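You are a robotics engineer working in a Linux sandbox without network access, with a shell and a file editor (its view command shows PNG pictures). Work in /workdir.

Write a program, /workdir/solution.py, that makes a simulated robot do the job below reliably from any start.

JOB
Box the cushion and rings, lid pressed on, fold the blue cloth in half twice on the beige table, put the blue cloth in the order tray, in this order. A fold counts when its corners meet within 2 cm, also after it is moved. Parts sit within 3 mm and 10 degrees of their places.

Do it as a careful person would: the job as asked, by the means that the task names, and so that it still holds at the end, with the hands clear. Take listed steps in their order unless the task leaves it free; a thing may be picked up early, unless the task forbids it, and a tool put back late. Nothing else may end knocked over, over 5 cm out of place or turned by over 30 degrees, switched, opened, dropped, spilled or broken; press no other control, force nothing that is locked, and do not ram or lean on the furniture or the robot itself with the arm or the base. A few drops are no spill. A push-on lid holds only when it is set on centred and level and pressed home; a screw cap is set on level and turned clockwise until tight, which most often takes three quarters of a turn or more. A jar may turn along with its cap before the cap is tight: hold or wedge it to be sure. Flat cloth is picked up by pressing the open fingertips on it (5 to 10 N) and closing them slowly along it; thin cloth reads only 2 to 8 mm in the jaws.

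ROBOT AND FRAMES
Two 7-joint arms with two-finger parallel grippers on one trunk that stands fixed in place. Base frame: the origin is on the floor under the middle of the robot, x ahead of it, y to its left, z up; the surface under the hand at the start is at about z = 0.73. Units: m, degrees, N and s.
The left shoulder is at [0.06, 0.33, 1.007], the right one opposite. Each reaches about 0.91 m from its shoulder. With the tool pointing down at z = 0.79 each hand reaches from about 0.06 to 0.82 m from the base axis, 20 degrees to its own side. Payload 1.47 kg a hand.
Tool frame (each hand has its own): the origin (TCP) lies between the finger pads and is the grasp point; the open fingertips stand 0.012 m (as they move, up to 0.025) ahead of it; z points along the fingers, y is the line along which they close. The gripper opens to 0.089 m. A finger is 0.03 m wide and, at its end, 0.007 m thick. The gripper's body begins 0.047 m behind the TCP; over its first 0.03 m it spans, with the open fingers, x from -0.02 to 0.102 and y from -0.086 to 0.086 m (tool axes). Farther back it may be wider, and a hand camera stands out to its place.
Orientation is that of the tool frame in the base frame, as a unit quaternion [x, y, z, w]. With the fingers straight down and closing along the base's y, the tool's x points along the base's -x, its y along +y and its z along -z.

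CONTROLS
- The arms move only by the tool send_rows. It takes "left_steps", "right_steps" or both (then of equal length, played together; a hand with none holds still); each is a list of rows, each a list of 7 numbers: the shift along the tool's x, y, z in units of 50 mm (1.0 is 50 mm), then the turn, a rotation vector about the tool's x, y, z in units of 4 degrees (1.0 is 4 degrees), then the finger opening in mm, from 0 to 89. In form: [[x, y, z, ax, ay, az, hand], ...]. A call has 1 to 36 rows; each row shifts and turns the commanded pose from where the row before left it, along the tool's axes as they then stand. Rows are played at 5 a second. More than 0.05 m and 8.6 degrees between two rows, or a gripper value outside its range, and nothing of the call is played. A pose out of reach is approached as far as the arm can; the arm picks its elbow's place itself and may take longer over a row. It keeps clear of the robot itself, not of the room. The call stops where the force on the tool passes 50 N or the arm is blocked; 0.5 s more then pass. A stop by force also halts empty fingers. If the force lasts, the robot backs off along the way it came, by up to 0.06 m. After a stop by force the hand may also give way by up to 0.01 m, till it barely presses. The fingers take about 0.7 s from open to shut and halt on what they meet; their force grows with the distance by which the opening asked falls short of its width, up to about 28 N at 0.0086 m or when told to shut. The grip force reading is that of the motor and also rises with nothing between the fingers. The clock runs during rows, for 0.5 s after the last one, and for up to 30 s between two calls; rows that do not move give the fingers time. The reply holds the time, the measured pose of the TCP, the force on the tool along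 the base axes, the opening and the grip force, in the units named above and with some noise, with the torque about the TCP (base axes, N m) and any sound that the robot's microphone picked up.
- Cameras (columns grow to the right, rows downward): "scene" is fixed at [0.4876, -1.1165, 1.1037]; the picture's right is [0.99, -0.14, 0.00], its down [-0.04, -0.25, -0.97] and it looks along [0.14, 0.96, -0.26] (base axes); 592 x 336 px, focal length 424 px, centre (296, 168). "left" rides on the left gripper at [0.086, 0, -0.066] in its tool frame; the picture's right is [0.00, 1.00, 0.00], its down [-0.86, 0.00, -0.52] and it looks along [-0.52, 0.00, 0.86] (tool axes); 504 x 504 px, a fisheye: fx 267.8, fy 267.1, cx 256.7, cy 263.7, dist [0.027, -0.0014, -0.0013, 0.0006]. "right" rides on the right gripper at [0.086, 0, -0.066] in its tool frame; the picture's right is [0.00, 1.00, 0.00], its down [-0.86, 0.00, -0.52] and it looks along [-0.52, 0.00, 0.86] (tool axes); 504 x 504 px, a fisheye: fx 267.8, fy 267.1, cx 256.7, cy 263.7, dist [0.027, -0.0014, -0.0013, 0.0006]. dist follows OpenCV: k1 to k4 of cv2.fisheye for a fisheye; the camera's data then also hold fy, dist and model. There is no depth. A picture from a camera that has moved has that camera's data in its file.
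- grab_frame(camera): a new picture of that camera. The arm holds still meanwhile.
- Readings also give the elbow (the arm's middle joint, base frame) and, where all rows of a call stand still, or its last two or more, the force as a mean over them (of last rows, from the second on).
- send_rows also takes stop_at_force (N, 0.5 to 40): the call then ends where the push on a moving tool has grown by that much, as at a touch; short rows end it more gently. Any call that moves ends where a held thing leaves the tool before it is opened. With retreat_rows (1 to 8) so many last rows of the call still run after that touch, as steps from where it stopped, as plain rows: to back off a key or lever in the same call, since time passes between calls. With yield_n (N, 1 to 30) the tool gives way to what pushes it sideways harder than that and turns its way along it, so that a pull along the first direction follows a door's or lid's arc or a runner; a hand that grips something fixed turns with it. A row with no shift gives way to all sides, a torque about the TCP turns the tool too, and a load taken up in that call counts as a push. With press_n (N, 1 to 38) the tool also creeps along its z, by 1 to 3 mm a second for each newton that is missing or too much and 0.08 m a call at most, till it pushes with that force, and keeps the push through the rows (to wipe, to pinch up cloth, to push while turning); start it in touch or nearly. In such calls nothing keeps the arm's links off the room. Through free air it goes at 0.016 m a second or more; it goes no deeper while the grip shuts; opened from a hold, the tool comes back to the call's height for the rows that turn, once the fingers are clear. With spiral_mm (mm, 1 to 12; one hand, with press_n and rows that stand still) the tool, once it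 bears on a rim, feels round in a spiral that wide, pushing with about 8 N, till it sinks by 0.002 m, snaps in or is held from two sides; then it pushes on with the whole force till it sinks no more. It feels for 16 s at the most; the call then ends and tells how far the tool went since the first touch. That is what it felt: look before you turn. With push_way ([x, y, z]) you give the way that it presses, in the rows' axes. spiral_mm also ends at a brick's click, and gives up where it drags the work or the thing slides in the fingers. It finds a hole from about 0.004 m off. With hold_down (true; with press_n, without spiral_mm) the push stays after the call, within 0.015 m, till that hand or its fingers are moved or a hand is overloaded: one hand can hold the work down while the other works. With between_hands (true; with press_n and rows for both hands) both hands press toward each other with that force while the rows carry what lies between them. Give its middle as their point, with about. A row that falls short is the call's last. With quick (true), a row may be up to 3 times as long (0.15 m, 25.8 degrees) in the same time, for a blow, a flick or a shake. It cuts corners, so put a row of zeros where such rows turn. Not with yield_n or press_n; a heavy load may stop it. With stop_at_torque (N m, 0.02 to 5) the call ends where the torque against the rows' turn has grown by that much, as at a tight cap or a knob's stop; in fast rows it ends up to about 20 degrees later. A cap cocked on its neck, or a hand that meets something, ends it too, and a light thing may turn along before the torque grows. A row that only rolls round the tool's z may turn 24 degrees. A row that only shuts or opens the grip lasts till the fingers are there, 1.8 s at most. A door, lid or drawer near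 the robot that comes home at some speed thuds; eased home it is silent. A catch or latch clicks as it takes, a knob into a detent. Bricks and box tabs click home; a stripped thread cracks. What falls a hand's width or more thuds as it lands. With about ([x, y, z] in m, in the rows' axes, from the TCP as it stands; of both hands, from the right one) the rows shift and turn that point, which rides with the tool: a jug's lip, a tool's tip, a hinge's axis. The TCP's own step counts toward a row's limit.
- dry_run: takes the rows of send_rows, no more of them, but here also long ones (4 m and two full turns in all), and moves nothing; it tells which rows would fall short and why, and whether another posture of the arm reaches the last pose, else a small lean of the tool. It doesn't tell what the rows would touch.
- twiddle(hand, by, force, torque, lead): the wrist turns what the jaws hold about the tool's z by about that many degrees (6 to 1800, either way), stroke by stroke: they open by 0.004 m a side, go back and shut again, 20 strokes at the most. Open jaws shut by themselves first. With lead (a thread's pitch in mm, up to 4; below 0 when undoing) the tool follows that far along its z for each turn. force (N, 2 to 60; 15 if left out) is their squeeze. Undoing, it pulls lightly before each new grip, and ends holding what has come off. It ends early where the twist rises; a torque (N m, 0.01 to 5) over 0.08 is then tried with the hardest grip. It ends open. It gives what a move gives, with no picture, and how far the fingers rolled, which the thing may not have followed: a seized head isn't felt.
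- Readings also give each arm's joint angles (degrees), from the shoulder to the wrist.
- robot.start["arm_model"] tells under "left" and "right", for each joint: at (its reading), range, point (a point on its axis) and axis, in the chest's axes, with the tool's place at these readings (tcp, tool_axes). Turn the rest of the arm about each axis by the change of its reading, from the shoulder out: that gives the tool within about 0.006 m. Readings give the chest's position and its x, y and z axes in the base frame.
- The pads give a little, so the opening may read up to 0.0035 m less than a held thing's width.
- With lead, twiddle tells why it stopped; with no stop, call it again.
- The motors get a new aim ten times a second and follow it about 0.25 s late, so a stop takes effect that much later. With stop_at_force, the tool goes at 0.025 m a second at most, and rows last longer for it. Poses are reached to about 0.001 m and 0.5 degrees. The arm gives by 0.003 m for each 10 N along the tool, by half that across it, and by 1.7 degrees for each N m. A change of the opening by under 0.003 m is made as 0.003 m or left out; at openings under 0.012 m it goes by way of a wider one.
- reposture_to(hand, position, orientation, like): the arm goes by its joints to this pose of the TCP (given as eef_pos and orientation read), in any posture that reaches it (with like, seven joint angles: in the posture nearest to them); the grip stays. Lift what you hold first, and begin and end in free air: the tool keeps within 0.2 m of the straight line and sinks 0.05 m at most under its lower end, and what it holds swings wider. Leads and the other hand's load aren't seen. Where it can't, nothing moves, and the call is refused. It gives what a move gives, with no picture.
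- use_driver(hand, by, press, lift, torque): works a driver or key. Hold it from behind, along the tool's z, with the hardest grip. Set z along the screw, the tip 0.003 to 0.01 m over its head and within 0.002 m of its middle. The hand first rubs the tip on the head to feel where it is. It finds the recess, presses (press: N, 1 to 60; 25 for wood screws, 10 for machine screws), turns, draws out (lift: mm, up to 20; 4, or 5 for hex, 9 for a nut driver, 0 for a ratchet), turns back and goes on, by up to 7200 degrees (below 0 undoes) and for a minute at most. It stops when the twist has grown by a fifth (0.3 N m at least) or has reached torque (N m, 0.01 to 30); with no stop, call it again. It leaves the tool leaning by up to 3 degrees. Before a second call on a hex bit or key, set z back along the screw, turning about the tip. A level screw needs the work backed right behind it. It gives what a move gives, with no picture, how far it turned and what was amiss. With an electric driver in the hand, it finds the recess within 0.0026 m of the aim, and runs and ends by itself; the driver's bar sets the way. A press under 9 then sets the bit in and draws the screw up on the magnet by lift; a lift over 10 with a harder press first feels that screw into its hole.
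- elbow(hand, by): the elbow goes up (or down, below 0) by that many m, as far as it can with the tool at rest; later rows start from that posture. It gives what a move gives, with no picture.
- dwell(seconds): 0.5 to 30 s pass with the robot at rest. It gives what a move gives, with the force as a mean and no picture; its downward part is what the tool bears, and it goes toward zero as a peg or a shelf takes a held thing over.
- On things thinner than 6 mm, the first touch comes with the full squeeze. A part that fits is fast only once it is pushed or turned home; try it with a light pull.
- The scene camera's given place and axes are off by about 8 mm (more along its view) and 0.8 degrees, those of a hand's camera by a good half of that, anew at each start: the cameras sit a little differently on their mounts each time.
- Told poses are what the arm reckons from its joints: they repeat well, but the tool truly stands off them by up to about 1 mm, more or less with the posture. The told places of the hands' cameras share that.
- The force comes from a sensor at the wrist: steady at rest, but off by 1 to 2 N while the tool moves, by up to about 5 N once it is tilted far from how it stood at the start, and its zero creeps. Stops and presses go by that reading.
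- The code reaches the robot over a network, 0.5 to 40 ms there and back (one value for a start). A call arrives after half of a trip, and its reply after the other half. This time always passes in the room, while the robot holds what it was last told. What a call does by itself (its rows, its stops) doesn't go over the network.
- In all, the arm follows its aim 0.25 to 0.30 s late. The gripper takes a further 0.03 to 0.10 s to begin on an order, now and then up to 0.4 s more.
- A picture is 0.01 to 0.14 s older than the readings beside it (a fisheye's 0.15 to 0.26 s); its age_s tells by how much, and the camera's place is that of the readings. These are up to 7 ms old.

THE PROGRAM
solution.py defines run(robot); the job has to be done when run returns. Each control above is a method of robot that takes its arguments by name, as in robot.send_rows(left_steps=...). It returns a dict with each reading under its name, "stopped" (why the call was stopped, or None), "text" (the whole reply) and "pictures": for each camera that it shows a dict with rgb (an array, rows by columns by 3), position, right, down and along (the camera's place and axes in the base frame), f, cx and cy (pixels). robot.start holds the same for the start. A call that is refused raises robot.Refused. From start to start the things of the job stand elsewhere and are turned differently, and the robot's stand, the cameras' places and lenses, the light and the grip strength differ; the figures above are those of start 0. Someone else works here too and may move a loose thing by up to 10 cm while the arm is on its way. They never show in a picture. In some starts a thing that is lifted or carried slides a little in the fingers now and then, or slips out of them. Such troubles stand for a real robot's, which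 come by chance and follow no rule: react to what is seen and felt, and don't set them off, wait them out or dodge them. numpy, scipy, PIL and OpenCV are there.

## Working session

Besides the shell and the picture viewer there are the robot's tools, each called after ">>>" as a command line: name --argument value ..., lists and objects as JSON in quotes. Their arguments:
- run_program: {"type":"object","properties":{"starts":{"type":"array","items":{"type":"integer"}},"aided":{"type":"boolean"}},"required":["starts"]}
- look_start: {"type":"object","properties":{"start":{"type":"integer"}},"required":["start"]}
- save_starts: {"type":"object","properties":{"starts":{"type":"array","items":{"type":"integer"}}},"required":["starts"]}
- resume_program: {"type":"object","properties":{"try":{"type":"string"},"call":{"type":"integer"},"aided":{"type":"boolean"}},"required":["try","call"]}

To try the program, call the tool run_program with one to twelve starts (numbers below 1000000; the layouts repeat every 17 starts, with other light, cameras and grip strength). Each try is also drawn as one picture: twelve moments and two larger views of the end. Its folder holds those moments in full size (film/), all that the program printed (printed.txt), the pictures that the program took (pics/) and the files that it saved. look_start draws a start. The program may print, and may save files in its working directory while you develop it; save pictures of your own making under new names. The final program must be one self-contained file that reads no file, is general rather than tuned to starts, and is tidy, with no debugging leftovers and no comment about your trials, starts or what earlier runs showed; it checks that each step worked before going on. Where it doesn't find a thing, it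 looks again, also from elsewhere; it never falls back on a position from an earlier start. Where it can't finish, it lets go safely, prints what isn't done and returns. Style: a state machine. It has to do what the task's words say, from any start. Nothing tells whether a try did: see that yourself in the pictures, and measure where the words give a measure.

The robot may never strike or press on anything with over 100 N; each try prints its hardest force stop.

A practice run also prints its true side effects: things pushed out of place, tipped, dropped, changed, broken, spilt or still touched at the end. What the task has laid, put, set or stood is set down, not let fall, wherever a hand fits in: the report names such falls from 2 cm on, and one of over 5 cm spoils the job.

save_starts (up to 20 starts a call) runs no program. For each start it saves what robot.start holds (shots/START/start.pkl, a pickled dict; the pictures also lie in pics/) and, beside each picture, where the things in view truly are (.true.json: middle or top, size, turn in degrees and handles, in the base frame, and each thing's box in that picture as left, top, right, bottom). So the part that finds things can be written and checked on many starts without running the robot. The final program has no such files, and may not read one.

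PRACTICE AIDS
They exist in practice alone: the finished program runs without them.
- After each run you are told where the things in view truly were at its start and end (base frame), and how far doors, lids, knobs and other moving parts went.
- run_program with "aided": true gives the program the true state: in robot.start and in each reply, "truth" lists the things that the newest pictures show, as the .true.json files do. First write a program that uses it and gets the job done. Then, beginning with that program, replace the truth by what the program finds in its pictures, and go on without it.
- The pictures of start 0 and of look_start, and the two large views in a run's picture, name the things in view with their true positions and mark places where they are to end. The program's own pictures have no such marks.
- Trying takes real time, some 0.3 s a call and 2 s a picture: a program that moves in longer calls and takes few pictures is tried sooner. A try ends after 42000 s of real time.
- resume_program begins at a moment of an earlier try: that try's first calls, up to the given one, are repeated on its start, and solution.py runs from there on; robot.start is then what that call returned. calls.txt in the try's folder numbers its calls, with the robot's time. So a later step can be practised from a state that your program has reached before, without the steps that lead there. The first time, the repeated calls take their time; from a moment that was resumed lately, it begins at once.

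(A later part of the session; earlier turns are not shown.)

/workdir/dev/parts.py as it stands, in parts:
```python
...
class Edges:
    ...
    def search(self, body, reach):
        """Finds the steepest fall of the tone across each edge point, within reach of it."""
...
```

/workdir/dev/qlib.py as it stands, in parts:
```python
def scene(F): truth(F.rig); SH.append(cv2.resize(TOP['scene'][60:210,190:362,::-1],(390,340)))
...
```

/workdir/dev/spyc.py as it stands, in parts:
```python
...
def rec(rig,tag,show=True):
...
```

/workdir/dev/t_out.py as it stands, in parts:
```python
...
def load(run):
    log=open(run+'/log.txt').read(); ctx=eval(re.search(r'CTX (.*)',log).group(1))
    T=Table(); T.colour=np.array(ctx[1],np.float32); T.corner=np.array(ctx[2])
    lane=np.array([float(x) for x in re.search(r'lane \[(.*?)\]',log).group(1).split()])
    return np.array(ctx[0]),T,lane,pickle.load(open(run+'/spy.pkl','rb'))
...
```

```bash
cd /workdir && cat dev/outline.py; cat dev/spy.py dev/spyc.py dev/full.py dev/qlib.py dev/q18.py; cat show.sh an1.py var.sh build.sh
```

```text
# --------------------------------------------------------------------------
# The cloth's outline
# --------------------------------------------------------------------------

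CLOTH_SIDE = 0.30


def cloth_pixels(view):
    return ((view.blue > 0.21) & (view.green > 0.06) & (view.blue > 0.6 * view.green)).astype(np.float32)


class Leg:
    """The straight stretch of an outline that begins at a vertex."""

    def __init__(self, rim):
        away = np.maximum.accumulate(np.linalg.norm(rim - rim[0], axis=1))
        self.length = 0.05
        for _ in range(4):
            points = rim[(away > 0.008) & (away < max(self.length - 0.008, 0.025))]
            self.origin = points.mean(0)
            self.way = np.linalg.svd(points - self.origin, full_matrices=False)[2][0]
            self.way *= np.sign(self.way @ (self.origin - rim[0]))
            off = np.abs((rim - self.origin) @ [-self.way[1], self.way[0]])
            self.length = away[np.argmax((off > 0.006) & (away > 0.015))]


class Corner:
    """A vertex of the outline, with the straight legs on both its sides."""

    def __init__(self, rim, index):
        rim = np.roll(rim, -index, 0)
        self.p = rim[0]
        self.legs = first, second = Leg(rim), Leg(np.roll(rim[::-1], 1, 0))
        self.inward = unit(first.way + second.way)
        self.angle = (heading(second.way) - heading(first.way)) % 360
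        self.sharp = False
        if 55 < self.angle < 125:
            share = np.linalg.solve(np.stack([first.way, -second.way], 1), second.origin - first.origin)[0]
            meet = first.origin + share * first.way
            away = np.linalg.norm(rim - meet, axis=1)
            self.sharp = away.min() < np.interp(min(first.length, second.length), [0.06, 0.14], [0.009, 0.02])
            if self.sharp:
                self.p = meet if away.min() < 0.009 else rim[np.argmin(away)]

    @property
    def clean(self):
        """Whether it looks like one of the cloth's own corners, lying flat."""
        return self.sharp and abs(self.angle - 90) < 13 and min(leg.length for leg in self.legs) > 0.05


class Outline:
    """The cloth as seen from above. Its rim and its corners run anticlockwise."""

    def __init__(self, view, around):
        grid, z = Grid(around, 0.4, 0.001), TABLE_Z + 0.002
        mask = (grid.warp(view, cloth_pixels(view), z) > 0.5) & (view.table.depth(grid.points(z)) > -0.015)
        mask = ndimage.binary_fill_holes(largest(ndimage.binary_opening(mask, iterations=2)))
        self.cover = mask.sum() * grid.cell ** 2 / CLOTH_SIDE ** 2
        self.found = self.cover > 0.06
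        if not self.found:
            return
        contour = max(cv2.findContours(mask.astype(np.uint8), cv2.RETR_EXTERNAL, cv2.CHAIN_APPROX_NONE)[0], key=len)
        self.rim = grid.to_xy(contour[:, 0])
        self.inside = grid.to_xy(np.argwhere(mask)[::3, ::-1])
        self.centre = self.inside.mean(0)
        vertices = grid.to_xy(cv2.approxPolyDP(contour, 0.004 / grid.cell, True)[:, 0])
        corners = [Corner(self.rim, np.argmin(np.linalg.norm(self.rim - p, axis=1))) for p in vertices]
        self.corners = [corner for corner in corners if corner.angle < 150]

    def inward(self, point, radius=0.045):
        near = self.inside[np.linalg.norm(self.inside - point, axis=1) < radius]
        return unit((near.mean(0) if len(near) else self.centre) - point)

    def farthest(self, point):
        return self.rim[np.argmax(np.linalg.norm(self.rim - point, axis=1))]

    def hems(self):
        """Pairs of clean corners with a straight side of the cloth's length between them."""
        clean = [corner for corner in self.corners if corner.clean]
        return [(a, b) for a in clean for b in clean
                if abs(np.linalg.norm(b.p - a.p) - CLOTH_SIDE) < 0.035 and a.legs[0].way @ unit(b.p - a.p) > 0.98
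                and b.legs[1].way @ unit(a.p - b.p) > 0.98]


class Quad:
    """Four straight sides fitted to an outline, anticlockwise from the near right corner.

    Its flaw is the greatest distance between it and the outline.
    """

    def __init__(self, outline):
        rim = outline.rim
        yaw = nearest_angle(long_side(rim)[3], 0, 90)
        marks = [np.argmax(rim @ direction(yaw + turn)) for turn in (225, 315, 45, 135)]
        normals, offsets = [], []
        for k in range(4):
            side = np.roll(rim, -marks[k], 0)[:max(8, (marks[(k + 1) % 4] - marks[k]) % len(rim))]
            side = side[len(side) // 12:len(side) - len(side) // 12]
            normals.append(np.linalg.svd(side - side.mean(0), full_matrices=False)[2][1])
            offsets.append(normals[-1] @ side.mean(0))
        self.corners = np.array([np.linalg.lstsq([normals[k - 1], normals[k]], [offsets[k - 1], offsets[k]],
                                                 rcond=None)[0] for k in range(4)])
        ends = np.roll(self.corners, -1, 0)
        self.middles, self.sides = (self.corners + ends) / 2, np.linalg.norm(ends - self.corners, axis=1)
        apart = np.linalg.norm(np.linspace(self.corners, ends, 120).reshape(-1, 1, 2) - rim[::2], axis=2)
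        self.flaw = max(apart.min(0).max(), apart.min(1).max())

    def corner(self, k):
        """A corner and its outward heading."""
        return self.corners[k], heading(sum(unit(self.corners[k] - self.corners[(k + step) % 4]) for step in (1, 3)))

    def measures(self, length, width, within, flaw=0.015):
        """Whether it is a rectangle of this size, length along x and width along y."""
        return self.flaw < flaw and np.abs(self.sides - (length, width, length, width)).max() < within


def close_corner(view, guess, outward, z):
    """Where two edges of the cloth meet near a guess, in a view from close by; None if they do not show."""
    cell, axes = 0.0005, np.array([direction(outward - 45), direction(outward + 45)])
    steps = np.arange(-0.09, 0.05, cell)
    points = guess + steps[:, None, None] * axes[0] + steps[None, :, None] * axes[1]
    mask = view.sample(cloth_pixels(view), view.project(np.insert(points, 2, z, axis=2))) > 0.5
    mask = largest(ndimage.binary_opening(mask, iterations=2))
    cells = np.argwhere(mask)
    tip = cells[np.argmax(cells.sum(1))] if len(cells) else np.zeros(2, int)
    if tip.min() < 0.04 / cell or tip.max() > len(steps) - 4:
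        return None
    slopes, offsets = [], []
    for image, end in ((mask, tip[1]), (mask.T, tip[0])):
        along = np.arange(max(0, end - round(0.055 / cell)), end - round(0.008 / cell))
        edge = len(steps) - 0.5 - np.argmax(image[::-1, along], axis=0)
        slope = theilslopes(edge, along)[0]
        offset = np.median(edge - slope * along)
        if abs(slope) > 0.4 or np.median(np.abs(edge - slope * along - offset)) > 0.002 / cell:
            return None
        slopes.append(slope)
        offsets.append(offset)
    return guess + (steps[0] + cell * np.linalg.solve([[1, -slopes[0]], [-slopes[1], 1]], offsets)) @ axes


def mount_from_point(views, sightings, z):
    """The mounting error that makes a camera's sightings of one point agree."""
    pixels = [view.project(at(xy, z)) for view, xy in zip(views, sightings)]
    doubt = spread(4, 4, 4, 0.5, 0.5, 0.5)

    def misses(trial):
        for view in views:
            view.remount(trial * doubt)
        places = np.array([view.on_plane(pixel, z)[:2] for view, pixel in zip(views, pixels)])
        return np.concatenate([(places - places.mean(0)).ravel() / 0.0007, trial])

    return least_squares(misses, np.zeros(6)).x * doubt


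# ---- debugging (development only) ----
import sys, time, pickle, functools
T0=time.time(); SPY={'pics':[]}
NAMES={'box':'ring box','lid':'ring box lid','cushion':'ring cushion','ring':'copper ring'}
def thing(r,name): return [t for t in (r.get('truth') or []) if t['name']==name]
def vs(rig,b):
    if b is None: return 'None'
    T=thing(getattr(rig,'frame',{}),NAMES[b.shape.name]); s=f'{b.shape.name} {b.p.round(4)} yaw {b.yaw:.1f} tilt {b.tilt:.1f} sup {b.support:.2f}'
    if T:
        t=min(T,key=lambda t:np.linalg.norm(t['centre']-b.p)); s+=f" err {((b.p-t['centre'])*1000).round(1)} {(b.yaw-t['yaw']+90)%180-90:.1f} truetilt {t['tilt']}"
    return s
def spy(cls,name,after):
    f=getattr(cls,name)
    @functools.wraps(f)
    def g(self,*a,**k):
        r=f(self,*a,**k); rig=getattr(self,'rig',self); m=after(self,rig,r,*a)
        if m: print(f"{rig.reading['time']:6.1f} {name}",m)
        return r
    setattr(cls,name,g)
def _send(s,rig,r,*a):
    R=rig.reading; x={k:v for k,v in R.items() if 'as much as was asked' not in str(v) and not k.startswith(('left_','right_','chest','left joints','right joints','stops so')) and k not in('time','stopped','text','pictures','truth')}
    st=R['stopped'] if R['stopped'] and 'as much as was asked' not in R['stopped'] else ''
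    return f'{x} {st}' if x or st else None
spy(Rig,'send',_send)
def _pic(s,rig,r,*a):
    SPY['pics'].append((rig.reading['time'],a[0],r,rig.frame.get('truth'),{k:v for k,v in rig.reading.items() if k not in('pictures','truth','text')}))
spy(Rig,'picture',_pic)
spy(Rig,'shut',lambda s,rig,r,h,*a:f"w {rig.width(h)} F {rig.reading[h+'_grasp_force']}")
spy(Boxing,'measure',lambda s,rig,r,*a:vs(rig,r))
spy(Boxing,'see_held',lambda s,rig,r,*a:vs(rig,r)+f" inhand {(rig.pose('right').R.T@(r.p-rig.pose('right').p)*1000).round(1)} was {(a[0].p*1000).round(1)}")
spy(Boxing,'find_box',lambda s,rig,r,*a:vs(rig,s.box))
spy(Boxing,'sink',lambda s,rig,r,*a:f"short {r*1000:.1f} off {((rig.pose('right').p-a[0].p)[:2]*1000).round(1)} stop {rig.stopped}")
spy(Boxing,'enter_by_corner',lambda s,rig,r,*a:f"stop {rig.stopped} F {rig.force('right')}")
spy(Boxing,'empty_pockets',lambda s,rig,r,*a:str(r))
spy(Boxing,'free_place',lambda s,rig,r,*a:str(r))
spy(Boxing,'calibrate',lambda s,rig,r,*a:f'{(s.cell.mounts["right"][:3]*1000).round(1)} {np.degrees(s.cell.mounts["right"][3:]).round(2)}')
TOP={'n':0,'im':None}; SH=[]; LAST={'state':'','ey':0,'order':None}
mm=lambda v:(np.asarray(v)*1000).round().astype(int).tolist()
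def cloth_of(r):
    t=thing(r,'blue cloth'); return t[0] if t else None
def truth(rig):
    if not rig.robot.start.get('truth'): return None
    fr=rig.robot.grab_frame(camera='scene'); TOP['scene']=fr['pictures']['scene']['rgb']; t=cloth_of(fr); return np.array(t['own_corners']) if t else None
def tpx(q): return (int((q[1]-TOP['c'][1])*1000+260),int((q[0]-TOP['c'][0])*1000+240))
def tsave(): cv2.imwrite(f"top{TOP['n']:02d}.png",TOP['im'])
def _obs(s,rig,o,*a):
    _,cam,pic=SPY['pics'][-1][:3]
    v=View(pic,s.cell.mounts[cam],s.cell.table)
    TOP['c']=c=s.lane+(0.16,0) if cam=='right' else s.cell.tray.middle; g=Grid(c,0.26,0.001)
    im=g.warp(v,v.rgb,0.732)[20:500,:,::-1].copy(); TOP['im']=im; TOP['n']+=1
    if not o.found: tsave(); return 'not found'
    t=cloth_of(rig.frame); m=f'top{TOP["n"]} cover {o.cover:.2f}'; Q=Quad(o)
    if t:
        C=np.array(t['own_corners'])
        for i,q in enumerate(C): cv2.circle(im,tpx(q),2,(0,0,255),-1); cv2.putText(im,str(i),(tpx(q)[0]+4,tpx(q)[1]),0,0.6,(0,255,255),2)
        if Q.flaw<0.03: m+=f" true {mm(np.linalg.norm(C-np.roll(C,1,0),axis=1))}"
    if Q.flaw<0.03: m+=f" quad {mm(Q.sides)} flaw {Q.flaw*1000:.0f}"
    cv2.putText(im,f"{TOP['n']} f{s.folds}",(5,20),0,0.8,(0,255,255),2); tsave()
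    return m
spy(Folding,'observe',_obs)
REC=[]
def rec(rig,tag,show=True):
    st=LAST['state']
    if st not in ('first_fold','second_fold','deliver'): return
    C=truth(rig)
    if C is None: return
    if tag=='before':
        LAST['C0']=C; o=np.argsort(C[:,0 if st=='first_fold' else 1])
        if st=='first_fold': LAST['pairs']=list(zip(sorted(o[:2],key=lambda i:C[i,1]),sorted(o[2:],key=lambda i:C[i,1])))
        elif st=='second_fold' or not LAST.get('order'):
            r=sorted(o[:2],key=lambda i:C[i,2]); LAST['order']=[r[0],r[1]]+sorted(o[2:],key=lambda i:(i-r[0])%2)
        if st!='first_fold': LAST['pairs']=[(LAST['order'][0],k) for k in LAST['order'][1:]]
    P=LAST['pairs']; m=' '.join(','.join(map(str,mm(C[b]-C[a]))) for a,b in P)
    if st!='deliver': m+=' slid '+' '.join(','.join(map(str,mm((C-LAST['C0'])[a,:2]))) for a in sorted({a for a,b in P}))
    if st!='first_fold' and (tag in('ironed','let_go') or st=='deliver'): m+=f" XY {mm(max(np.linalg.norm((a-b)[:2]) for a in C for b in C))} 3D {mm(max(np.linalg.norm(a-b) for a in C for b in C))}"
    REC.append(dict(t=rig.reading['time'],state=st,tag=tag,C=C,pairs=P,tips={h:rig.pose(h).p+0.025*rig.pose(h).R[:,2] for h in SHOULDER}))
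    if show: print(f"{rig.reading['time']:6.1f}   {st[:6]} {tag:8} {m}")
def _state(n):
    f=getattr(Folding,n)
    def g(self):
        LAST['state']=n; LAST['ey']=0
        try: return f(self)
        finally:
            LAST['state']=''
            if LAST['ey']>self.cell.tray.middle[1]+0.08: print(f"   elbow y up to {LAST['ey']:.3f}")
    setattr(Folding,n,g)
for _n in ('size_up','draw_out','open_out','turn_out','smooth','turn_over','first_fold','second_fold','deliver'):
    if hasattr(Folding,_n): _state(_n)
_snd=Rig.send
def snd(self,rows,**o):
    r=_snd(self,rows,**o); LAST['ey']=max(LAST['ey'],self.reading['left_elbow'][1]); return r
Rig.send=snd
_pinch=Folding.pinch
def pinch(self,places,yaws,*a,**k):
    for h,xy in places.items():
        d=direction(yaws[h]+90)*0.02; cv2.line(TOP['im'],tpx(xy-d),tpx(xy+d),(0,255,0),2); cv2.putText(TOP['im'],h[0],tpx(xy+0.012),0,0.6,(0,255,0),2)
    tsave(); rec(self.rig,'before',LAST['state']=='deliver')
    try:
        _pinch(self,places,yaws,*a,**k); rec(self.rig,'pinched',LAST['state']!='first_fold')
    finally: print(f"{self.rig.reading['time']:6.1f} pinch",*[f"{h[0]} {self.rig.width(h)*1000:.1f}mm {self.rig.squeeze(h):.0f}N" for h in places])
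Folding.pinch=pinch
_iron=Folding.iron
def iron(self,*a,**k):
    _iron(self,*a,**k); rec(self.rig,'ironed')
Folding.iron=iron
_lo=Folding.lift_off
def lo(self,*a,**k):
    rec(self.rig,'stroked',LAST.get('verbose')); _lo(self,*a,**k)
Folding.lift_off=lo
_dr=Folding.drop
def dr(self):
    rec(self.rig,'landed'); _dr(self); rec(self.rig,'dropped',LAST['state']=='deliver')
Folding.drop=dr
_lg=Folding.let_go
def lg(self,*a,**k):
    rec(self.rig,'laid'); _lg(self,*a,**k); rec(self.rig,'let_go')
Folding.let_go=lg
_cc=close_corner; CLOSE=[]
def close_corner(view,guess,outward,z):
    r=_cc(view,guess,outward,z); t,h,pic,T,_=SPY['pics'][-1]; c=cloth_of({'truth':T}); C=np.array(c['own_corners']) if c else None
    CLOSE.append(dict(t=t,hand=h,pic=pic,C=C,guess=guess,outward=outward,z=z,r=r,p=view.p,R=view.R,state=LAST['state']))
    if LAST.get('quiet'): return r
    if r is None: print(f'{t:6.1f} sight {h} none')
    elif C is not None: print(f'{t:6.1f} sight {h}',*[','.join(map(str,mm(r-q[:2]))) for q in C[np.argsort(C[:,2])] if np.linalg.norm(r-q[:2])<0.04])
    return r
_cal=Folding.calibrate
def cal(self,*a):
    LAST['quiet']=True
    try: _cal(self,*a); m=self.cell.mounts['left']; print('left mount',(m[:3]*1000).round(1),np.degrees(m[3:]).round(2))
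    finally: LAST['quiet']=False
Folding.calibrate=cal
def _lane(s,rig,r,*a):
    cell=s.cell; t=[x for x in thing(rig.frame,'order tray')]; T=cell.tray
    print('CTX',repr((cell.mounts['right'].tolist(),cell.table.colour.tolist(),cell.table.corner.tolist(),(cell.board.middle.tolist(),*(2*cell.board.half).tolist(),cell.board.yaw))))
    SPY['picsA']=SPY['pics']; SPY['pics']=SPY['pics'][-1:]
    return f"lane {s.lane.round(3)} tray {T.middle.round(3)} {T.half.round(3)} {T.yaw%90:.1f}"+(f" true {t[0].get('top',t[0].get('centre'))} {t[0]['yaw']%90}" if t else '')
spy(Folding,'find_lane',_lane)
_insp=Folding.inspect
def insp(self):
    try:
        LAST['state']='deliver'; rec(self.rig,'final'); LAST['state']=''
        return _insp(self)
    finally: print(f"{self.rig.reading['time']:6.1f} inspect",_obs(self,self.rig,self.outline),f"in tray {self.cell.tray.distance(self.outline.rim).max():.3f}" if self.outline.found else '')
Folding.inspect=insp
def finish():
    print('END',round(time.time()-T0)); pickle.dump(SPY['pics'],open('spy.pkl','wb')); pickle.dump(REC,open('rec.pkl','wb')); pickle.dump(CLOSE,open('close.pkl','wb')); pickle.dump(SPY.get('picsA',[]),open('spya.pkl','wb')); sys.stdout=sys.__stdout__
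def capped(job,minutes):
    def wrap(st):
        f=st.step
        def g():
            if time.time()-T0>60*minutes:
                for s in job.states.values(): s.tries=0
                raise Trouble('time cap')
            print(f"{job.cell.rig.reading['time']:6.1f} begin"); return f()
        st.step=g
    for st in job.states.values(): wrap(st)
def extras(job):
    F=job.folding; su=job.states['size up'].step; ins=job.states['inspect'].step
    def size_up():
        n=su()
        if n=='deliver':
            LAST['state']='square'
            try: F.sight({'right':Quad(F.outline).corner(0)},TABLE_Z+0.008)
            except Trouble: pass
            LAST['state']=''
        return n
    def inspect():
        try: return ins()
        finally:
            if F.outline.found:
                Q=Quad(F.outline); way=nearest_angle(F.cell.tray.yaw+45,110,90); LAST['state']='tray'
                try: F.sight({'left':Q.corner(np.argmin(Q.corners@direction(way)))},TABLE_Z+0.012)
                except Trouble: pass
                LAST['state']=''
    job.states['size up'].step=size_up; job.states['inspect'].step=inspect
def run(robot):
    sys.stdout=open('log.txt','w',1)
    job=Job(robot); extras(job); capped(job,75)
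    try: job.run()
    finally: finish()
def scene(F): truth(F.rig); SH.append(cv2.resize(TOP['scene'][60:210,190:362,::-1],(390,340)))
def cam(F,h=None):
    if h: F.rig.picture(h)
    SH.append(cv2.resize(SPY['pics'][-1][2]['rgb'][110:420,80:435,::-1],(390,340)))
def top(F,half=0.195):
    _,h,pic=SPY['pics'][-1][:3]; v=View(pic,F.cell.mounts[h],F.cell.table); g=Grid(F.outline.centre,half,half/195); SH.append(g.warp(v,v.rgb,0.733)[365:25:-1,::-1,::-1].copy()[:340,:390])
def label(t): cv2.putText(SH[-1],str(t),(5,22),0,0.7,(0,255,255),2)
def sheet():
    while len(SH)%4 or not SH: SH.append(np.zeros((340,390,3),np.uint8))
    cv2.imwrite('sheet.png',np.vstack([np.hstack(SH[i:i+4]) for i in range(0,len(SH),4)]))
LAST['quiet']=True
def close(F,pair,z):
    try: F.sight(pair,z)
    except Trouble as e: print(e)
    for c in CLOSE[-len(pair):]:
        im=c['pic']['rgb'][130:400,100:410,::-1]; SH.append(cv2.convertScaleAbs(cv2.resize(im,(390,340)),alpha=150/im.mean())); label(c['hand'])
def handpic(F,h,t):
    F.rig.picture(h); im=SPY['pics'][-1][2]['rgb'][190:460,100:410,::-1]; SH.append(cv2.convertScaleAbs(cv2.resize(im,(390,340)),alpha=130/im.mean())); label(t)
_dr2=Folding.drop
def dr2(self):
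    for h in self.held: handpic(self,h,'landed '+h)
    _dr2(self)
Folding.drop=dr2
def run(robot):
    job=restore(robot); F=job.folding; rig=F.rig
    F.F1,F.F2=[((0.07,36,0.032,4,15),(0.075,42,0.038,4,20))][VAR]
    try:
        F.outline=F.observe(); F.first_fold()
        F.outline=F.observe(); Q=Quad(F.outline); close(F,{"left":Q.corner(3),"right":Q.corner(0)},0.736); F.second_fold()
        F.outline=F.observe(); close(F,{"right":Quad(F.outline).corner(0)},0.738); top(F,0.12); scene(F)
    except Trouble as e: print('TROUBLE',e)
    finally: sheet(); finish()
#!/bin/bash
cd /workdir; date; F=""; for n in "$@"; do tail -q -n +3 runs/${n}_start*/log.txt | grep -v "^END" | cut -c8-; python3 an1.py $n | tail -n +2 | cut -c10-; F="$F $(ls runs/${n}_*/sheet.png)"; done; rm -f v/a.png; python3 mont.py v/a.png 1 ${S:-0.8} $F
import sys,glob,pickle,numpy as np
mm=lambda v:(np.asarray(v)*1000).round().astype(int).tolist()
f=lambda v:'('+','.join(f'{x:3d}' for x in mm(v))+')'
print('start t hand | z0(top,bot) len | pin rel top corner | tips@land rel bottom | corner rel tips: land, drop, stroked, ironed | bottom slid | final')
for d in sorted(glob.glob(f'runs/{sys.argv[1]}*')):
    try: R=pickle.load(open(d+'/rec.pkl','rb'))
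    except: continue
    G=[]
    for r in R:
        if r['state']!='first_fold': continue
        if r['tag']=='before': G.append({})
        if G: G[-1][r['tag']]=r
    for g in G:
        if 'ironed' not in g: continue
        for (a,b),h in zip(g['before']['pairs'],('right','left')):
            C0=g['before']['C']; tp=g['pinched']['tips'][h]; tl=g['landed']['tips'][h]
            print(d[-2:],f"{g['before']['t']:5.0f}",h[0],f(C0[[b,a],2]-0.731),mm(np.linalg.norm(C0[b]-C0[a])),'|',f((tp-C0[b])[:2]),'|',f((tl-g['landed']['C'][a])[:2]),'|',*[f((g[k]['C'][b]-[tl[0],tl[1],0.731])[[0,2]]) for k in ('pinched','landed','dropped','stroked','ironed')][1:],'|',f((g['ironed']['C'][a]-C0[a])[:2]),'|',f(g['ironed']['C'][b]-g['ironed']['C'][a]))
#!/bin/bash
echo "VAR=$1" > /workdir/dev/var.py; shift; /workdir/build.sh spy.py spyc.py ctx.py var.py "$@"
#!/bin/bash
cd /workdir/dev; cat motion.py camera.py parts.py outline.py cell.py boxing.py folding.py job.py "$@" > ../solution.py; python3 -m py_compile ../solution.py
```

```bash
cd /workdir && for n in 070 071 072 073; do echo == $n; tail -q -n +3 runs/${n}_start*/log.txt | grep -v "^END" | cut -c8-; done; cat dev/ctx.py | cut -c1-150 | tail -30; cat dev/mkctx.py
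```

```text
== 070
observe top1 cover 1.07 true [312, 310, 300, 310] quad [314, 309, 309, 309] flaw 8
pinch l 2.8mm 3N r 2.0mm 23N
  first_ landed   65,21,40 63,-19,34 slid 5,-1 4,2
  first_ ironed   -1,5,3 9,-2,6 slid 7,-3 5,4
observe top2 cover 0.54 true [301, 6, 307, 11] quad [157, 315, 153, 309] flaw 7
  second pinched  -2,6,3 31,298,19 27,304,9 slid 0,2
pinch l 4.5mm 7N
  second landed   -1,4,1 19,63,23 15,70,15 slid 0,1
  second ironed   -2,4,1 7,-7,4 3,-7,14 slid 0,0 XY 14 3D 18
  second ironed   -1,5,1 8,-7,3 3,-5,13 slid 0,-4 XY 15 3D 16
observe top3 cover 0.28 true [15, 5, 14, 11] quad [158, 157, 160, 160] flaw 8
== 071
observe top1 cover 1.06 true [308, 308, 300, 308] quad [302, 307, 311, 311] flaw 9
pinch l 2.0mm 27N r 2.7mm 4N
  first_ landed   65,11,18 56,-12,1 slid 3,1 -1,4
  first_ ironed   0,4,4 9,-6,16 slid 5,-2 -1,8
observe top2 cover 0.54 true [300, 6, 310, 19] quad [148, 318, 157, 313] flaw 5
  second pinched  0,5,4 -5,259,32 0,295,10 slid -1,3
pinch l 2.7mm 28N
  second landed   0,3,3 55,28,5 -5,52,23 slid -1,3
  second ironed   -1,3,2 54,28,5 -2,10,4 slid 0,2 XY 61 3D 61
  second ironed   0,4,2 55,29,5 -5,11,5 slid 0,0 XY 63 3D 63
observe top3 cover 0.29 true [60, 4, 13, 63] quad [166, 159, 163, 155] flaw 9
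== 072
observe top1 cover 1.07 true [312, 310, 300, 310] quad [314, 309, 309, 309] flaw 8
pinch l 2.8mm 5N r 2.8mm 5N
  first_ landed   60,11,28 60,-13,31 slid 5,0 4,1
  first_ ironed   5,2,2 10,-1,7 slid 4,-3 4,5
observe top2 cover 0.54 true [305, 6, 308, 12] quad [158, 317, 154, 309] flaw 6
  second pinched  4,2,2 36,292,27 39,298,18 slid 0,7
pinch l 3.9mm 23N
  second landed   4,2,2 26,50,43 27,58,38 slid 0,7
  second ironed   5,2,2 6,-9,2 -1,-13,11 slid 0,3 XY 16 3D 18
  second ironed   5,2,2 6,-9,2 -1,-13,11 slid 0,2 XY 16 3D 18
observe top3 cover 0.29 true [11, 6, 17, 12] quad [158, 163, 165, 160] flaw 9
== 073
observe top1 cover 1.06 true [308, 308, 300, 308] quad [302, 308, 312, 311] flaw 8
pinch l 2.3mm 27N r 2.7mm 4N
  first_ landed   9,11,20 69,-15,18 slid 0,0 -1,1
  first_ ironed   3,4,3 8,-3,13 slid 2,-5 0,4
observe top2 cover 0.54 true [302, 6, 309, 16] quad [149, 319, 155, 311] flaw 7
  second pinched  2,3,3 13,302,13 6,306,-3 slid 1,1
pinch l 9.4mm 27N
  second landed   2,2,1 8,55,29 -48,153,5 slid 1,0
  second ironed   1,1,1 18,2,3 -48,132,4 slid 2,-8 XY 146 3D 146
  second ironed   3,1,2 0,-11,1 -58,123,4 slid 1,-10 XY 146 3D 146
observe top3 cover 0.35
CTX={(0.488, -1.116, 1.104): (([0.00270161669815917, -0.004691014188579713, 0.0015692595736939484, 0.004748411175302664, 0.006245256800014563, -0.0027
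def restore(robot):
    sys.stdout=open('log.txt','w',1)
    job=Job(robot); cell,F=job.cell,job.folding
    p=np.array(robot.grab_frame(camera='scene')['pictures']['scene']['position'])
    c,lane,tm,th,ty,lm=CTX[min(CTX,key=lambda k:np.linalg.norm(p-k))]
    cell.mounts['right']=np.array(c[0]); cell.table.colour=np.array(c[1],np.float32); cell.table.corner=np.array(c[2]); cell.board=Patch(*c[3])
    cell.tray=Patch(tm,2*th[0],2*th[1],ty); F.lane=np.array([max(c[2][0]+0.08,0.33),lane[1]])
    print('CTX',repr(c)); print(f'lane {F.lane} tray {np.array(tm)} {np.array(th)} {ty}')
    if lm and robot.start['time']>0: cell.mounts['left']=np.array(lm); F.calibrated=True
    return job
import glob,re,json,numpy as np
D={}
for r in sorted(glob.glob('/workdir/runs/*/log.txt')):
    log=open(r).read(); m=re.search(r'CTX (.*)',log); l=re.search(r'lane \[(.*?)\] tray \[(.*?)\] \[(.*?)\] (\S+)',log)
    j=glob.glob(r[:-7]+'pics/000_scene.json')
    if m and l and j and ('left mount' in log or tuple(np.round(json.load(open(j[0]))['position'],3).tolist()) not in D):
        f=lambda s:[float(x) for x in s.split()]
        D[tuple(np.round(json.load(open(j[0]))['position'],3).tolist())]=(eval(m.group(1)),f(l.group(1)),f(l.group(2)),f(l.group(3)),float(l.group(4)),(lambda k:[*np.array(f(k.group(1)))/1000,*np.radians(f(k.group(2)))] if k else None)(re.search(r'left mount \[(.*?)\] \[(.*?)\]',log)))
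open('/workdir/dev/ctx.py','w').write('CTX='+repr(D)+'''
def restore(robot):
    sys.stdout=open('log.txt','w',1)
    job=Job(robot); cell,F=job.cell,job.folding
    p=np.array(robot.grab_frame(camera='scene')['pictures']['scene']['position'])
    c,lane,tm,th,ty,lm=CTX[min(CTX,key=lambda k:np.linalg.norm(p-k))]
    cell.mounts['right']=np.array(c[0]); cell.table.colour=np.array(c[1],np.float32); cell.table.corner=np.array(c[2]); cell.board=Patch(*c[3])
    cell.tray=Patch(tm,2*th[0],2*th[1],ty); F.lane=np.array([max(c[2][0]+0.08,0.33),lane[1]])
    print('CTX',repr(c)); print(f'lane {F.lane} tray {np.array(tm)} {np.array(th)} {ty}')
    if lm and robot.start['time']>0: cell.mounts['left']=np.array(lm); F.calibrated=True
    return job
''')
print(len(D))
```

```bash
cd /workdir && for s in 34 35 36 37 38 39 40 41 42 44; do echo "== $s: $(sed -n '/^lane/,$p' runs/069_start$s/log.txt | grep -v '^ *[0-9.]* \(begin\|sight\|  first\|  second\|  delive\|send\)' | grep -v '^CTX\|elbow\|left mount' | sed 's/^ *[0-9.]* //; s/observe top/T/; s/true \[[^]]*\]//; s/find_lane.*lane/L/; s/tray.*//; s/size up//; s/cover /c/; s/pinch /p /; s/mm [0-9]*N//g' | tr '\n' ' ' | tr -s ' ' | cut -c1-620)"; done
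```

```text
== 34: lane L [0.33 0.022] T1 c0.23 quad [87, 230, 83, 255] flaw 30 draw out p l 2.0 open T2 c0.34 p r 6.5 open T3 c0.48 p r 2.7 T4 c1.04 quad [303, 300, 304, 312] flaw 15 smooth T5 c1.06 quad [308, 307, 305, 309] flaw 9 first fold p l 2.7 r 2.5 T6 c0.56 quad [154, 322, 161, 311] flaw 4 second fold p l 3.2 T7 c0.29 quad [153, 163, 158, 165] flaw 9 deliver p l 4.7 inspect inspect top8 c0.27 quad [167, 171, 142, 142] flaw 9 in done END 1082 
== 35: lane L [0.33 0.08] T1 c0.32 draw out p l 2.9 open T2 c0.38 p r 5.6 open T3 c0.51 quad [227, 294, 343, 79] flaw 14 p r 2.0 T4 c1.04 quad [290, 306, 317, 313] flaw 14 first fold p l 2.3 r 2.3 T5 c0.55 quad [154, 321, 157, 310] flaw 3 second fold p l 9.6 T6 c0.35 quad [164, 144, 176, 232] flaw 27 draw out p l 2.3 open T7 c0.44 quad [163, 247, 119, 341] flaw 18 p r 4.0 T8 c0.57 quad [149, 291, 194, 312] flaw 7 draw out p l 2.9 open T9 c0.44 p r 4.0 open T10 c0.46 p r 2.3 open T11 c0.57 quad [112, 285, 288, 324] flaw 13 T12 c0.60 draw out p l 3.6 open T13 c0.51 p r 2.9 open T14 c0.60 quad [92, 272, 298, 363] flaw 23 p
== 36: lane L [0.383 0.165] T1 c0.28 draw out p l 3.2 open T2 c0.49 p r 2.4 open T3 c0.65 quad [90, 311, 282, 378] flaw 14 p r 0.0 trouble: the cloth is not between the fingers open T4 c0.66 quad [101, 311, 277, 367] flaw 12 p r 1.6 T5 c1.01 quad [289, 295, 318, 315] flaw 15 smooth T6 c1.05 quad [300, 313, 306, 314] flaw 22 turn over p l 2.0 r 2.8 T7 c1.07 quad [309, 314, 312, 306] flaw 10 first fold p l 2.0 r 1.6 T8 c0.56 quad [161, 323, 156, 310] flaw 6 second fold p l 4.0 T9 c0.29 quad [159, 144, 163, 181] flaw 14 draw out p l 2.4 open T10 c0.27 quad [164, 145, 163, 155] flaw 18 p r 40.0 trouble: a hand cannot reach 
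== 37: lane L [0.33 0.129] T1 c0.31 draw out p l 2.8 open T2 c0.39 p r 2.8 open T3 c0.63 quad [132, 279, 316, 317] flaw 24 p r 2.5 T4 c0.94 quad [311, 290, 288, 276] flaw 24 smooth T5 c0.95 quad [314, 297, 289, 274] flaw 22 turn over p l 2.8 r 2.5 T6 c1.08 quad [315, 310, 310, 309] flaw 8 first fold p l 2.8 r 2.5 T7 c0.54 quad [157, 319, 153, 306] flaw 9 second fold p l 3.9 T8 c0.29 quad [165, 147, 161, 168] flaw 15 deliver p l 4.5 inspect inspect top9 c0.26 quad [175, 164, 134, 138] flaw 17 in done END 1144 
== 38: lane L [0.33 0.135] T1 c0.29 draw out p l 2.4 open T2 c0.47 p r 2.4 open T3 c0.55 quad [112, 230, 258, 353] flaw 24 p r 1.9 T4 c0.85 turn out p r 3.5 l 2.4 T5 c1.06 quad [309, 308, 307, 312] flaw 6 first fold p l 2.4 r 1.9 T6 c0.55 quad [167, 320, 146, 312] flaw 6 second fold p l 4.9 T7 c0.29 quad [170, 146, 163, 169] flaw 6 deliver p l 4.9 inspect inspect top8 c0.27 quad [186, 157, 137, 156] flaw 21 in trouble: the cloth does not lie folded in the T9 c0.27 quad [185, 158, 136, 155] flaw 20 draw out p l 3.5 open T10 c0.32 p r 0.0 trouble: the cloth is not between the fingers open T11 c0.31 T12 c0.35 draw out p l 
== 39: lane L [0.382 0.144] T1 c0.28 draw out p l 3.1 open T2 c0.40 p r 2.8 open T3 c0.66 quad [91, 315, 283, 382] flaw 27 p r 1.7 open T4 c0.67 quad [93, 311, 294, 378] flaw 23 p r 2.5 T5 c0.90 turn out p l 1.7 r 2.8 T6 c1.07 quad [309, 315, 305, 309] flaw 11 first fold p l 2.0 r 2.8 T7 c0.57 quad [162, 323, 160, 309] flaw 7 second fold p l 3.1 T8 c0.31 quad [166, 168, 170, 158] flaw 14 deliver p l 5.3 inspect inspect top9 c0.29 quad [175, 171, 145, 153] flaw 10 in done END 1371 
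== 40: lane L [0.331 0.069] T1 c0.31 draw out p l 3.2 open T2 c0.37 p r 2.0 open T3 c0.57 quad [94, 264, 284, 341] flaw 17 p r 0.0 trouble: the cloth is not between the fingers open T4 c0.59 quad [99, 268, 280, 341] flaw 16 p r 2.0 trouble: the cloth is not between the fingers open trouble: the cloth was not found trouble: the cloth was not found trouble: the cloth was not found trouble: the cloth was not found trouble: the cloth was not found trouble: the cloth was not found trouble: the cloth was not found trouble: the cloth was not found trouble: the cloth was not found trouble: the cloth was not found trouble: the c
== 41: lane L [0.332 0.128] T1 c0.28 draw out p l 2.9 open T2 c0.44 p r 2.4 open T3 c0.65 quad [112, 280, 288, 350] flaw 16 p r 2.4 T4 c0.93 turn out p l 4.8 r 2.4 T5 c1.04 quad [301, 313, 298, 306] flaw 5 first fold p l 2.4 r 2.4 T6 c0.54 quad [150, 325, 156, 307] flaw 7 second fold p l 4.0 T7 c0.29 quad [157, 167, 164, 158] flaw 11 deliver p l 4.8 inspect inspect top8 c0.27 quad [180, 167, 137, 143] flaw 15 in trouble: the cloth does not lie folded in the T9 c0.27 quad [180, 167, 137, 143] flaw 14 draw out p l 5.3 open T10 c0.32 p r 2.4 open T11 c0.45 p r 2.0 T12 c0.40 quad [165, 246, 114, 374] flaw 26 draw out p l 9.
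== 42: lane L [0.377 0.103] T1 c0.30 draw out p l 2.3 open T2 c0.51 p r 2.7 open T3 c0.41 p r 1.6 open T4 c0.70 quad [130, 327, 301, 346] flaw 17 p r 2.3 T5 c0.95 quad [307, 273, 275, 311] flaw 25 smooth T6 c0.96 quad [317, 275, 271, 311] flaw 26 turn over p l 2.3 r 2.3 T7 c1.06 quad [302, 307, 311, 311] flaw 9 first fold p l 2.3 r 2.3 T8 c0.54 quad [155, 317, 152, 309] flaw 7 second fold p l 2.7 T9 c0.29 quad [156, 160, 164, 159] flaw 7 deliver p l 4.3 inspect inspect top10 c0.27 quad [172, 172, 134, 149] flaw 12 in done END 1365 
== 44: lane L [0.33 0.139] T1 c0.28 draw out p l 2.3 open T2 c0.43 p r 2.3 open T3 c0.56 quad [119, 251, 256, 312] flaw 16 p r 3.3 open T4 c0.56 quad [130, 302, 258, 283] flaw 20 T5 c0.58 quad [125, 293, 269, 306] flaw 15 draw out p l 2.3 open T6 c0.41 quad [189, 201, 168, 282] flaw 27 p r 2.0 T7 c1.04 quad [303, 309, 301, 307] flaw 6 first fold p l 2.0 r 2.3 T8 c0.54 quad [157, 321, 156, 309] flaw 16 draw out p l 3.3 open T9 c0.37 p r 4.0 open T10 c0.36 p r 4.0 T11 c0.37 quad [186, 287, 36, 317] flaw 25 draw out p l 4.0 open T12 c0.44 p r 2.3 open T13 c0.66 quad [99, 319, 287, 354] flaw 29 p r 2.0 T14 c0.96 quad [316, 
```

```bash
cd /workdir && for s in 34 37 38 39 41 42; do echo "== $s"; grep "delive" runs/069_start$s/log.txt | grep -v "^deliver" | head -5 | cut -c10-; done; grep -n -B3 -A6 "not between" runs/069_start40/log.txt | sed -n 10,30p | cut -c1-200
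```

```text
== 34
delive before   -8,3,0 -6,-12,13 6,1,19 XY 18 3D 24
delive pinched  -8,4,0 -6,-8,15 8,4,20 XY 18 3D 26
delive landed   -3,-1,2 11,1,15 2,18,19 XY 20 3D 26
delive dropped  -3,-1,2 12,0,14 1,19,20 XY 22 3D 28
delive final    -3,-1,2 12,0,14 1,19,20 XY 22 3D 28
== 37
delive before   -1,1,3 8,-14,6 -7,4,12 XY 23 3D 24
delive pinched  -1,0,2 6,-14,6 -11,6,9 XY 26 3D 26
delive landed   2,10,1 14,19,2 -8,5,7 XY 26 3D 27
delive dropped  2,11,6 14,20,7 -8,7,12 XY 26 3D 26
delive final    2,11,6 14,20,7 -8,7,12 XY 26 3D 26
== 38
delive before   -24,3,1 -23,-8,16 -15,9,17 XY 24 3D 29
delive pinched  -26,3,1 -25,-2,18 -19,15,13 XY 26 3D 31
delive landed   -5,-15,7 7,-8,15 -9,5,14 XY 21 3D 22
delive dropped  -4,-15,6 8,-8,13 -9,5,15 XY 21 3D 22
delive final    -4,-15,6 8,-8,13 -9,5,15 XY 21 3D 22
== 39
delive before   -18,-1,1 -26,-14,13 -14,-10,5 XY 30 3D 32
delive pinched  -19,1,1 -26,-11,15 -11,-6,6 XY 28 3D 32
delive landed   0,-11,2 14,-12,13 7,3,5 XY 18 3D 23
delive dropped  0,-11,2 14,-12,13 6,2,5 XY 18 3D 23
delive final    0,-11,2 14,-12,13 6,2,5 XY 18 3D 23
== 41
delive before   8,-3,-1 -9,-8,14 -4,-14,9 XY 18 3D 23
delive pinched  8,-2,-1 -7,-3,18 -2,-13,9 XY 15 3D 24
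delive landed   2,1,-2 0,-4,17 14,-5,8 XY 15 3D 20
delive dropped  2,1,-2 1,-4,17 14,-5,8 XY 15 3D 20
delive final    2,1,-2 1,-4,17 14,-5,8 XY 15 3D 20
== 42
delive before   0,2,6 7,-9,9 0,-9,14 XY 13 3D 17
delive pinched  -2,2,4 7,-8,9 -2,-5,14 XY 13 3D 15
delive landed   0,0,7 15,10,4 7,2,10 XY 18 3D 18
delive dropped  0,0,8 14,10,4 6,2,10 XY 17 3D 18
delive final    0,0,8 14,10,4 6,2,10 XY 17 3D 18
106-open
107- 350.5 begin
108-size up
109- 350.5 begin
110-  trouble: the cloth was not found
111-size up
```

```bash
cd /workdir && cat > an2.py <<'E'
import sys,glob,pickle,re,numpy as np
mm=lambda v:(np.asarray(v)*1000).round().astype(int).tolist()
for d in sorted(glob.glob(f'runs/{sys.argv[1]}*')):
    try: R=pickle.load(open(d+'/rec.pkl','rb'))
    except: continue
    l=re.search(r'lane \[(.*?)\] tray \[(.*?)\] \[(.*?)\] (\S+)',open(d+'/log.txt').read())
    D={}
    for r in R:
        if r['state']=='deliver': D.setdefault(r['tag'],r)
    if 'landed' not in D:
        if l: print(d[-2:],l.group(2),l.group(4))
        continue
    out=[]; P=D['before']['pairs']
    for k in ('pinched','landed'):
        r=D[k]; v=(r['tips']['left']-r['C'].mean(0))[:2]; a=np.arctan2(v[1],v[0]); u=np.array([np.cos(a),np.sin(a)]); w=np.array([-u[1],u[0]])
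        out.append((np.degrees(a),np.linalg.norm(v),np.array([[(r['C'][b]-r['C'][c])[:2]@u,(r['C'][b]-r['C'][c])[:2]@w,(r['C'][b]-r['C'][c])[2]] for c,b in P]),r['tips']['left'][:2]))
    print(d[-2:],l.group(2),l.group(4),f"turn {out[0][0]:.0f}->{out[1][0]:.0f} len {mm(out[0][1])}->{mm(out[1][1])} from {out[0][3].round(2)} shift(along,across,z)",mm(out[1][2]-out[0][2]))
E
python3 an2.py 069; python3 - <<'E'
import glob,json
for s in range(17):
    for f in sorted(glob.glob(f'/workdir/shots/{s}/pics/*scene.true.json'))[:1]:
        T=json.load(open(f)); T=T if isinstance(T,list) else T.get('things',T)
        t=[x for x in T if x['name']=='order tray']
        if t: print(s,[round(v,2) for v in t[0].get('top',t[0].get('centre'))[:2]],round(t[0]['yaw']%90),end='; ')
E
```

```text
34 0.436 0.354 77.4 turn 41->120 len 173->178 from [ 0.49 -0.03] shift(along,across,z) [[4, -5, 2], [5, -8, 0], [6, -8, -1]]
35 0.42  0.433 16.5
36 0.476 0.527 63.8 turn 56->114 len 166->172 from [0.48 0.15] shift(along,across,z) [[6, -3, -1], [4, 1, 4], [8, -4, 3]]
37 0.382 0.451 80.5 turn 43->124 len 178->177 from [0.47 0.11] shift(along,across,z) [[8, -8, -1], [13, -8, -4], [13, -8, -2]]
38 0.43  0.498 73.3 turn 42->115 len 176->179 from [0.48 0.13] shift(along,across,z) [[6, -9, 6], [10, -18, -3], [12, -18, 1]]
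39 0.539 0.475 4.3 turn 44->134 len 185->188 from [0.5  0.12] shift(along,across,z) [[5, -6, 1], [8, -12, -2], [9, -10, -1]]
40 0.436 0.418 58.0
41 0.441 0.497 75.4 turn 45->121 len 192->195 from [0.45 0.09] shift(along,across,z) [[-4, 5, -1], [4, -1, -1], [-1, -2, -1]]
42 0.539 0.442 66.9 turn 50->110 len 184->187 from [0.51 0.09] shift(along,across,z) [[0, -3, 3], [6, -7, -5], [5, -6, -4]]
44 0.388 0.489 85.9 turn 46->134 len 165->171 from [0.45 0.1 ] shift(along,across,z) [[22, -3, 4], [32, 3, 7], [28, 5, 1]]
0 [0.43, 0.35] 77; 1 [0.42, 0.43] 17; 2 [0.48, 0.53] 64; 3 [0.38, 0.45] 80; 4 [0.43, 0.49] 73; 5 [0.54, 0.47] 4; 6 [0.44, 0.42] 58; 7 [0.44, 0.49] 75; 8 [0.53, 0.45] 67; 9 [0.37, 0.4] 87; 10 [0.38, 0.49] 86; 11 [0.43, 0.38] 82; 12 [0.42, 0.26] 64; 13 [0.41, 0.53] 68; 14 [0.43, 0.45] 80; 15 [0.43, 0.5] 0; 16 [0.44, 0.5] 4; 
```

```bash
cd /workdir && tail -n +3 runs/067_*/log.txt | cut -c1-150; cat dev/q16.py; echo; tail -n +3 runs/068_*/log.txt | cut -c1-150; for n in 058 059 062 063; do echo == $n; tail -n +3 runs/${n}_*/log.txt | cut -c8-130; done
```

```text
 509.0 observe top1 cover 0.29 true [8, 7, 7, 13] quad [160, 160, 165, 157] flaw 5
before   -4,-4,5 -2,1,10 -9,4,9 z0 2 XY 9 3D 13
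 534.5 pinch l 7.3mm 12N
pinched  -4,-4,3 -3,0,5 -11,3,5 z0 3 XY 11 3D 12
near     -4,-4,3 -3,1,5 -10,4,5 z0 3 XY 11 3D 12
-0.185   -3,-5,3 -2,1,4 -10,4,4 z0 3 XY 11 3D 12
-0.1     -3,-5,3 -3,1,4 -11,4,4 z0 3 XY 11 3D 12
-0.02    -3,-3,2 -5,5,6 -12,10,5 z0 2 XY 16 3D 17
0.045    1,0,4 0,9,7 -8,12,7 z0 8 XY 15 3D 16
0.085    1,0,5 0,10,7 -8,12,7 z0 8 XY 16 3D 16
dropped  1,-1,5 0,11,8 -5,15,8 z0 8 XY 17 3D 18
 550.2   delive final    1,0,5 -6,9,8 -13,9,8 XY 17 3D 18
 554.6 inspect top2 cover 0.25 true [5, 12, 7, 18] quad [162, 161, 143, 137] flaw 10 in tray -0.022
END 162
def run(robot):
    job=restore(robot); self=F=job.folding; rig=F.rig; H='left'
    def pics(t,h='left'):
        rig.picture(h); SH.append(cv2.resize(SPY['pics'][-1][2]['rgb'][60:400,60:450,::-1],(390,340))); SH[-1]=cv2.convertScaleAbs(SH[-1],alpha=1.5); label(t)
    def show(t,way):
        C=truth(rig); o=LAST['order']; M=np.array([direction(way-90),direction(way)])
        print(f'{t:8}',*[','.join(map(str,mm([*M@(C[k]-C[o[0]])[:2],C[k,2]-C[o[0],2]]))) for k in o[1:]],'z0',mm(C[o[0],2]-0.73),'XY',mm(max(np.linalg.norm((a-b)[:2]) for a in C for b in C)),'3D',mm(max(np.linalg.norm(a-b) for a in C for b in C)))
    try:
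        LAST['state']='deliver'; rec(rig,'before',False); LAST['state']=''
        F.outline=F.observe(); corner,out=Quad(F.outline).corner(2); show('before',out)
        F.withdraw({'right':Cell.PARK['right']}); tray=F.cell.tray; way=nearest_angle(tray.yaw+45,135,90); ahead=direction(way)
        ins,h=[(0.027,0.04),(0.027,0.055)][VAR]
        place=corner-ins*direction(out)
        F.pinch({H:place},{H:out},89,4); pics('pinched'); show('pinched',out)
        E=tray.middle-0.22*ahead; pts=[place,place+0.07*direction(out),E-0.07*ahead,E]; path=[]; tail=place-0.1*direction(out)
        for u in np.linspace(0,1,13)[1:]:
            p=sum(c*q for c,q in zip(((1-u)**3,3*u*(1-u)**2,3*u*u*(1-u),u**3),pts)); tail=p+0.1*unit(tail-p)
            path.append(reaching(H,at(p,TABLE_Z+0.015),heading(p-tail)))
        F.go({H:path},step=0.02,rest=1); pics('near'); show('near',heading(p-tail))
        for s in (-0.185,-0.1,-0.02,0.045,0.085):
            p=tray.middle+s*ahead; tail=p+0.1*unit(tail-p)
            F.go({H:[reaching(H,at(p,TABLE_Z+(h if s<0.08 else 0.012)),heading(p-tail))]},step=0.015,rest=1); pics(f'{s}'); show(f'{s}',heading(p-tail))
        F.drop(); show('dropped',way)
        try: F.inspect()
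        finally: top(F,0.15)
    except Trouble as e: print('TROUBLE',e)
    finally: sheet(); finish()

 508.9 observe top1 cover 0.29 true [8, 7, 7, 13] quad [161, 160, 164, 157] flaw 5
 511.9   delive before   -6,0,5 -1,2,10 -3,9,9 XY 9 3D 13
 533.8   delive pinched  -6,-1,3 -2,1,6 -5,9,6 XY 10 3D 12
 533.8 pinch l 7.6mm 12N
 541.4   delive landed   3,0,4 -1,9,8 -10,8,7 XY 15 3D 16
 544.9   delive dropped  3,0,5 -1,9,9 -10,9,8 XY 16 3D 16
 544.9   delive final    3,0,5 -1,9,9 -10,9,8 XY 16 3D 16
 548.4 inspect top2 cover 0.25 true [6, 11, 9, 16] quad [162, 160, 141, 139] flaw 10 in tray -0.015
 561.6   delive iron1    3,0,6 -1,9,9 -11,10,8 XY 17 3D 17
 572.5   delive iron2    2,1,6 -1,10,8 -10,10,7 XY 15 3D 16
 572.5   delive final    2,1,6 -1,10,8 -10,10,7 XY 15 3D 16
 575.5 inspect top3 cover 0.27 true [6, 10, 9, 16] quad [161, 160, 151, 145] flaw 9 in tray -0.016
END 210
== 058
observe top1 cover 0.29 true [8, 7, 7, 13] quad [161, 160, 165, 157] flaw 5
sight right -5,-1 1,-1 -2,-10 -4,-3
  delive before   -6,0,5 -1,2,10 -3,9,9 XY 9 3D 13
  delive pinched  -2,1,14 6,6,19 -1,2,30 XY 9 3D 30
pinch l 4.1mm 4N
  delive pinched  -2,1,14 6,6,19 -1,2,30 XY 9 3D 30
  delive hanging  2,-4,13 7,-13,17 3,-5,26 XY 15 3D 27
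  delive laid     4,1,16 9,-8,19 5,0,29 XY 12 3D 29
  delive landed   4,1,16 9,-8,19 5,0,29 XY 12 3D 29
  delive dropped  2,1,12 12,-4,17 12,4,23 XY 13 3D 26
  delive pressed  5,6,1 8,-6,1 13,5,2 XY 14 3D 14
  delive landed   4,6,3 7,-5,6 13,5,8 XY 14 3D 16
  delive off      4,6,3 7,-5,6 13,5,8 XY 14 3D 16
  delive final    4,6,3 7,-5,6 13,5,8 XY 14 3D 16
inspect top2 cover 0.26 true [8, 12, 12, 16] quad [155, 158, 149, 145] flaw 5 in tray -0.029

== 059
observe top1 cover 0.29 true [8, 7, 7, 13] quad [160, 160, 165, 157] flaw 5
sight right -6,0 0,0 -3,-9 -5,-2
  delive before   -6,0,5 -1,2,10 -3,9,9 XY 9 3D 13
  delive pinched  -7,5,13 -6,5,20 -7,7,21 XY 10 3D 23
pinch l 4.3mm 25N
  delive pinched  -7,5,13 -6,5,20 -7,7,21 XY 10 3D 23
  delive hanging  7,5,12 4,1,19 7,2,20 XY 9 3D 21
  delive laid     8,6,12 5,2,19 7,3,20 XY 10 3D 21
  delive landed   8,6,12 5,2,19 7,3,20 XY 10 3D 21
  delive dropped  0,9,17 1,2,25 7,4,28 XY 9 3D 29
  delive ironed   1,13,11 0,11,17 7,15,17 XY 17 3D 24
  delive ironed   1,13,11 0,11,17 7,15,17 XY 17 3D 24
  delive final    1,13,11 0,11,17 7,15,17 XY 17 3D 24
inspect top2 cover 0.27 true [17, 6, 8, 24] quad [152, 156, 159, 158] flaw 6 in tray -0.017

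== 062
observe top1 cover 0.29 true [8, 7, 7, 13] quad [161, 160, 165, 157] flaw 5
sight right -6,-1 0,-1 -3,-10 -5,-3
  delive before   -6,0,5 -1,2,10 -3,9,9 XY 9 3D 13
  delive pinched  2,1,15 5,3,18 2,2,24 XY 6 3D 24
pinch l 4.3mm 3N
  delive landed   1,0,19 3,-3,24 2,0,30 XY 4 3D 30
  delive dropped  -10,5,14 -7,2,18 -4,5,23 XY 11 3D 24
  delive stroked  -17,3,1 -13,2,2 -6,5,4 XY 17 3D 17
  delive final    -18,4,2 -13,3,5 -7,7,7 XY 18 3D 19
inspect top2 cover 0.25 true [19, 6, 7, 12] quad [145, 161, 148, 146] flaw 7 in tray -0.021

== 063
observe top1 cover 0.29 true [8, 7, 7, 13] quad [161, 160, 164, 157] flaw 5
sight right -6,-1 0,-1 -3,-10 -5,-3
  delive before   -6,0,5 -1,2,10 -3,9,9 XY 9 3D 13
  delive pinched  -1,-2,10 2,3,11 2,3,21 XY 6 3D 21
pinch l 4.3mm 3N
  delive landed   -78,202,-7 -74,198,-8 -73,195,8 XY 217 3D 217
  delive dropped  -68,208,-20 -72,203,-11 -73,201,-6 XY 219 3D 220
  delive stroked  -66,207,-26 -75,200,-24 -70,202,-25 XY 217 3D 219
  delive final    -66,208,-25 -73,203,-19 -70,204,-21 XY 218 3D 220
inspect top2 cover 0.25 in tray 0.011
 the cloth does not lie folded in the tray
```

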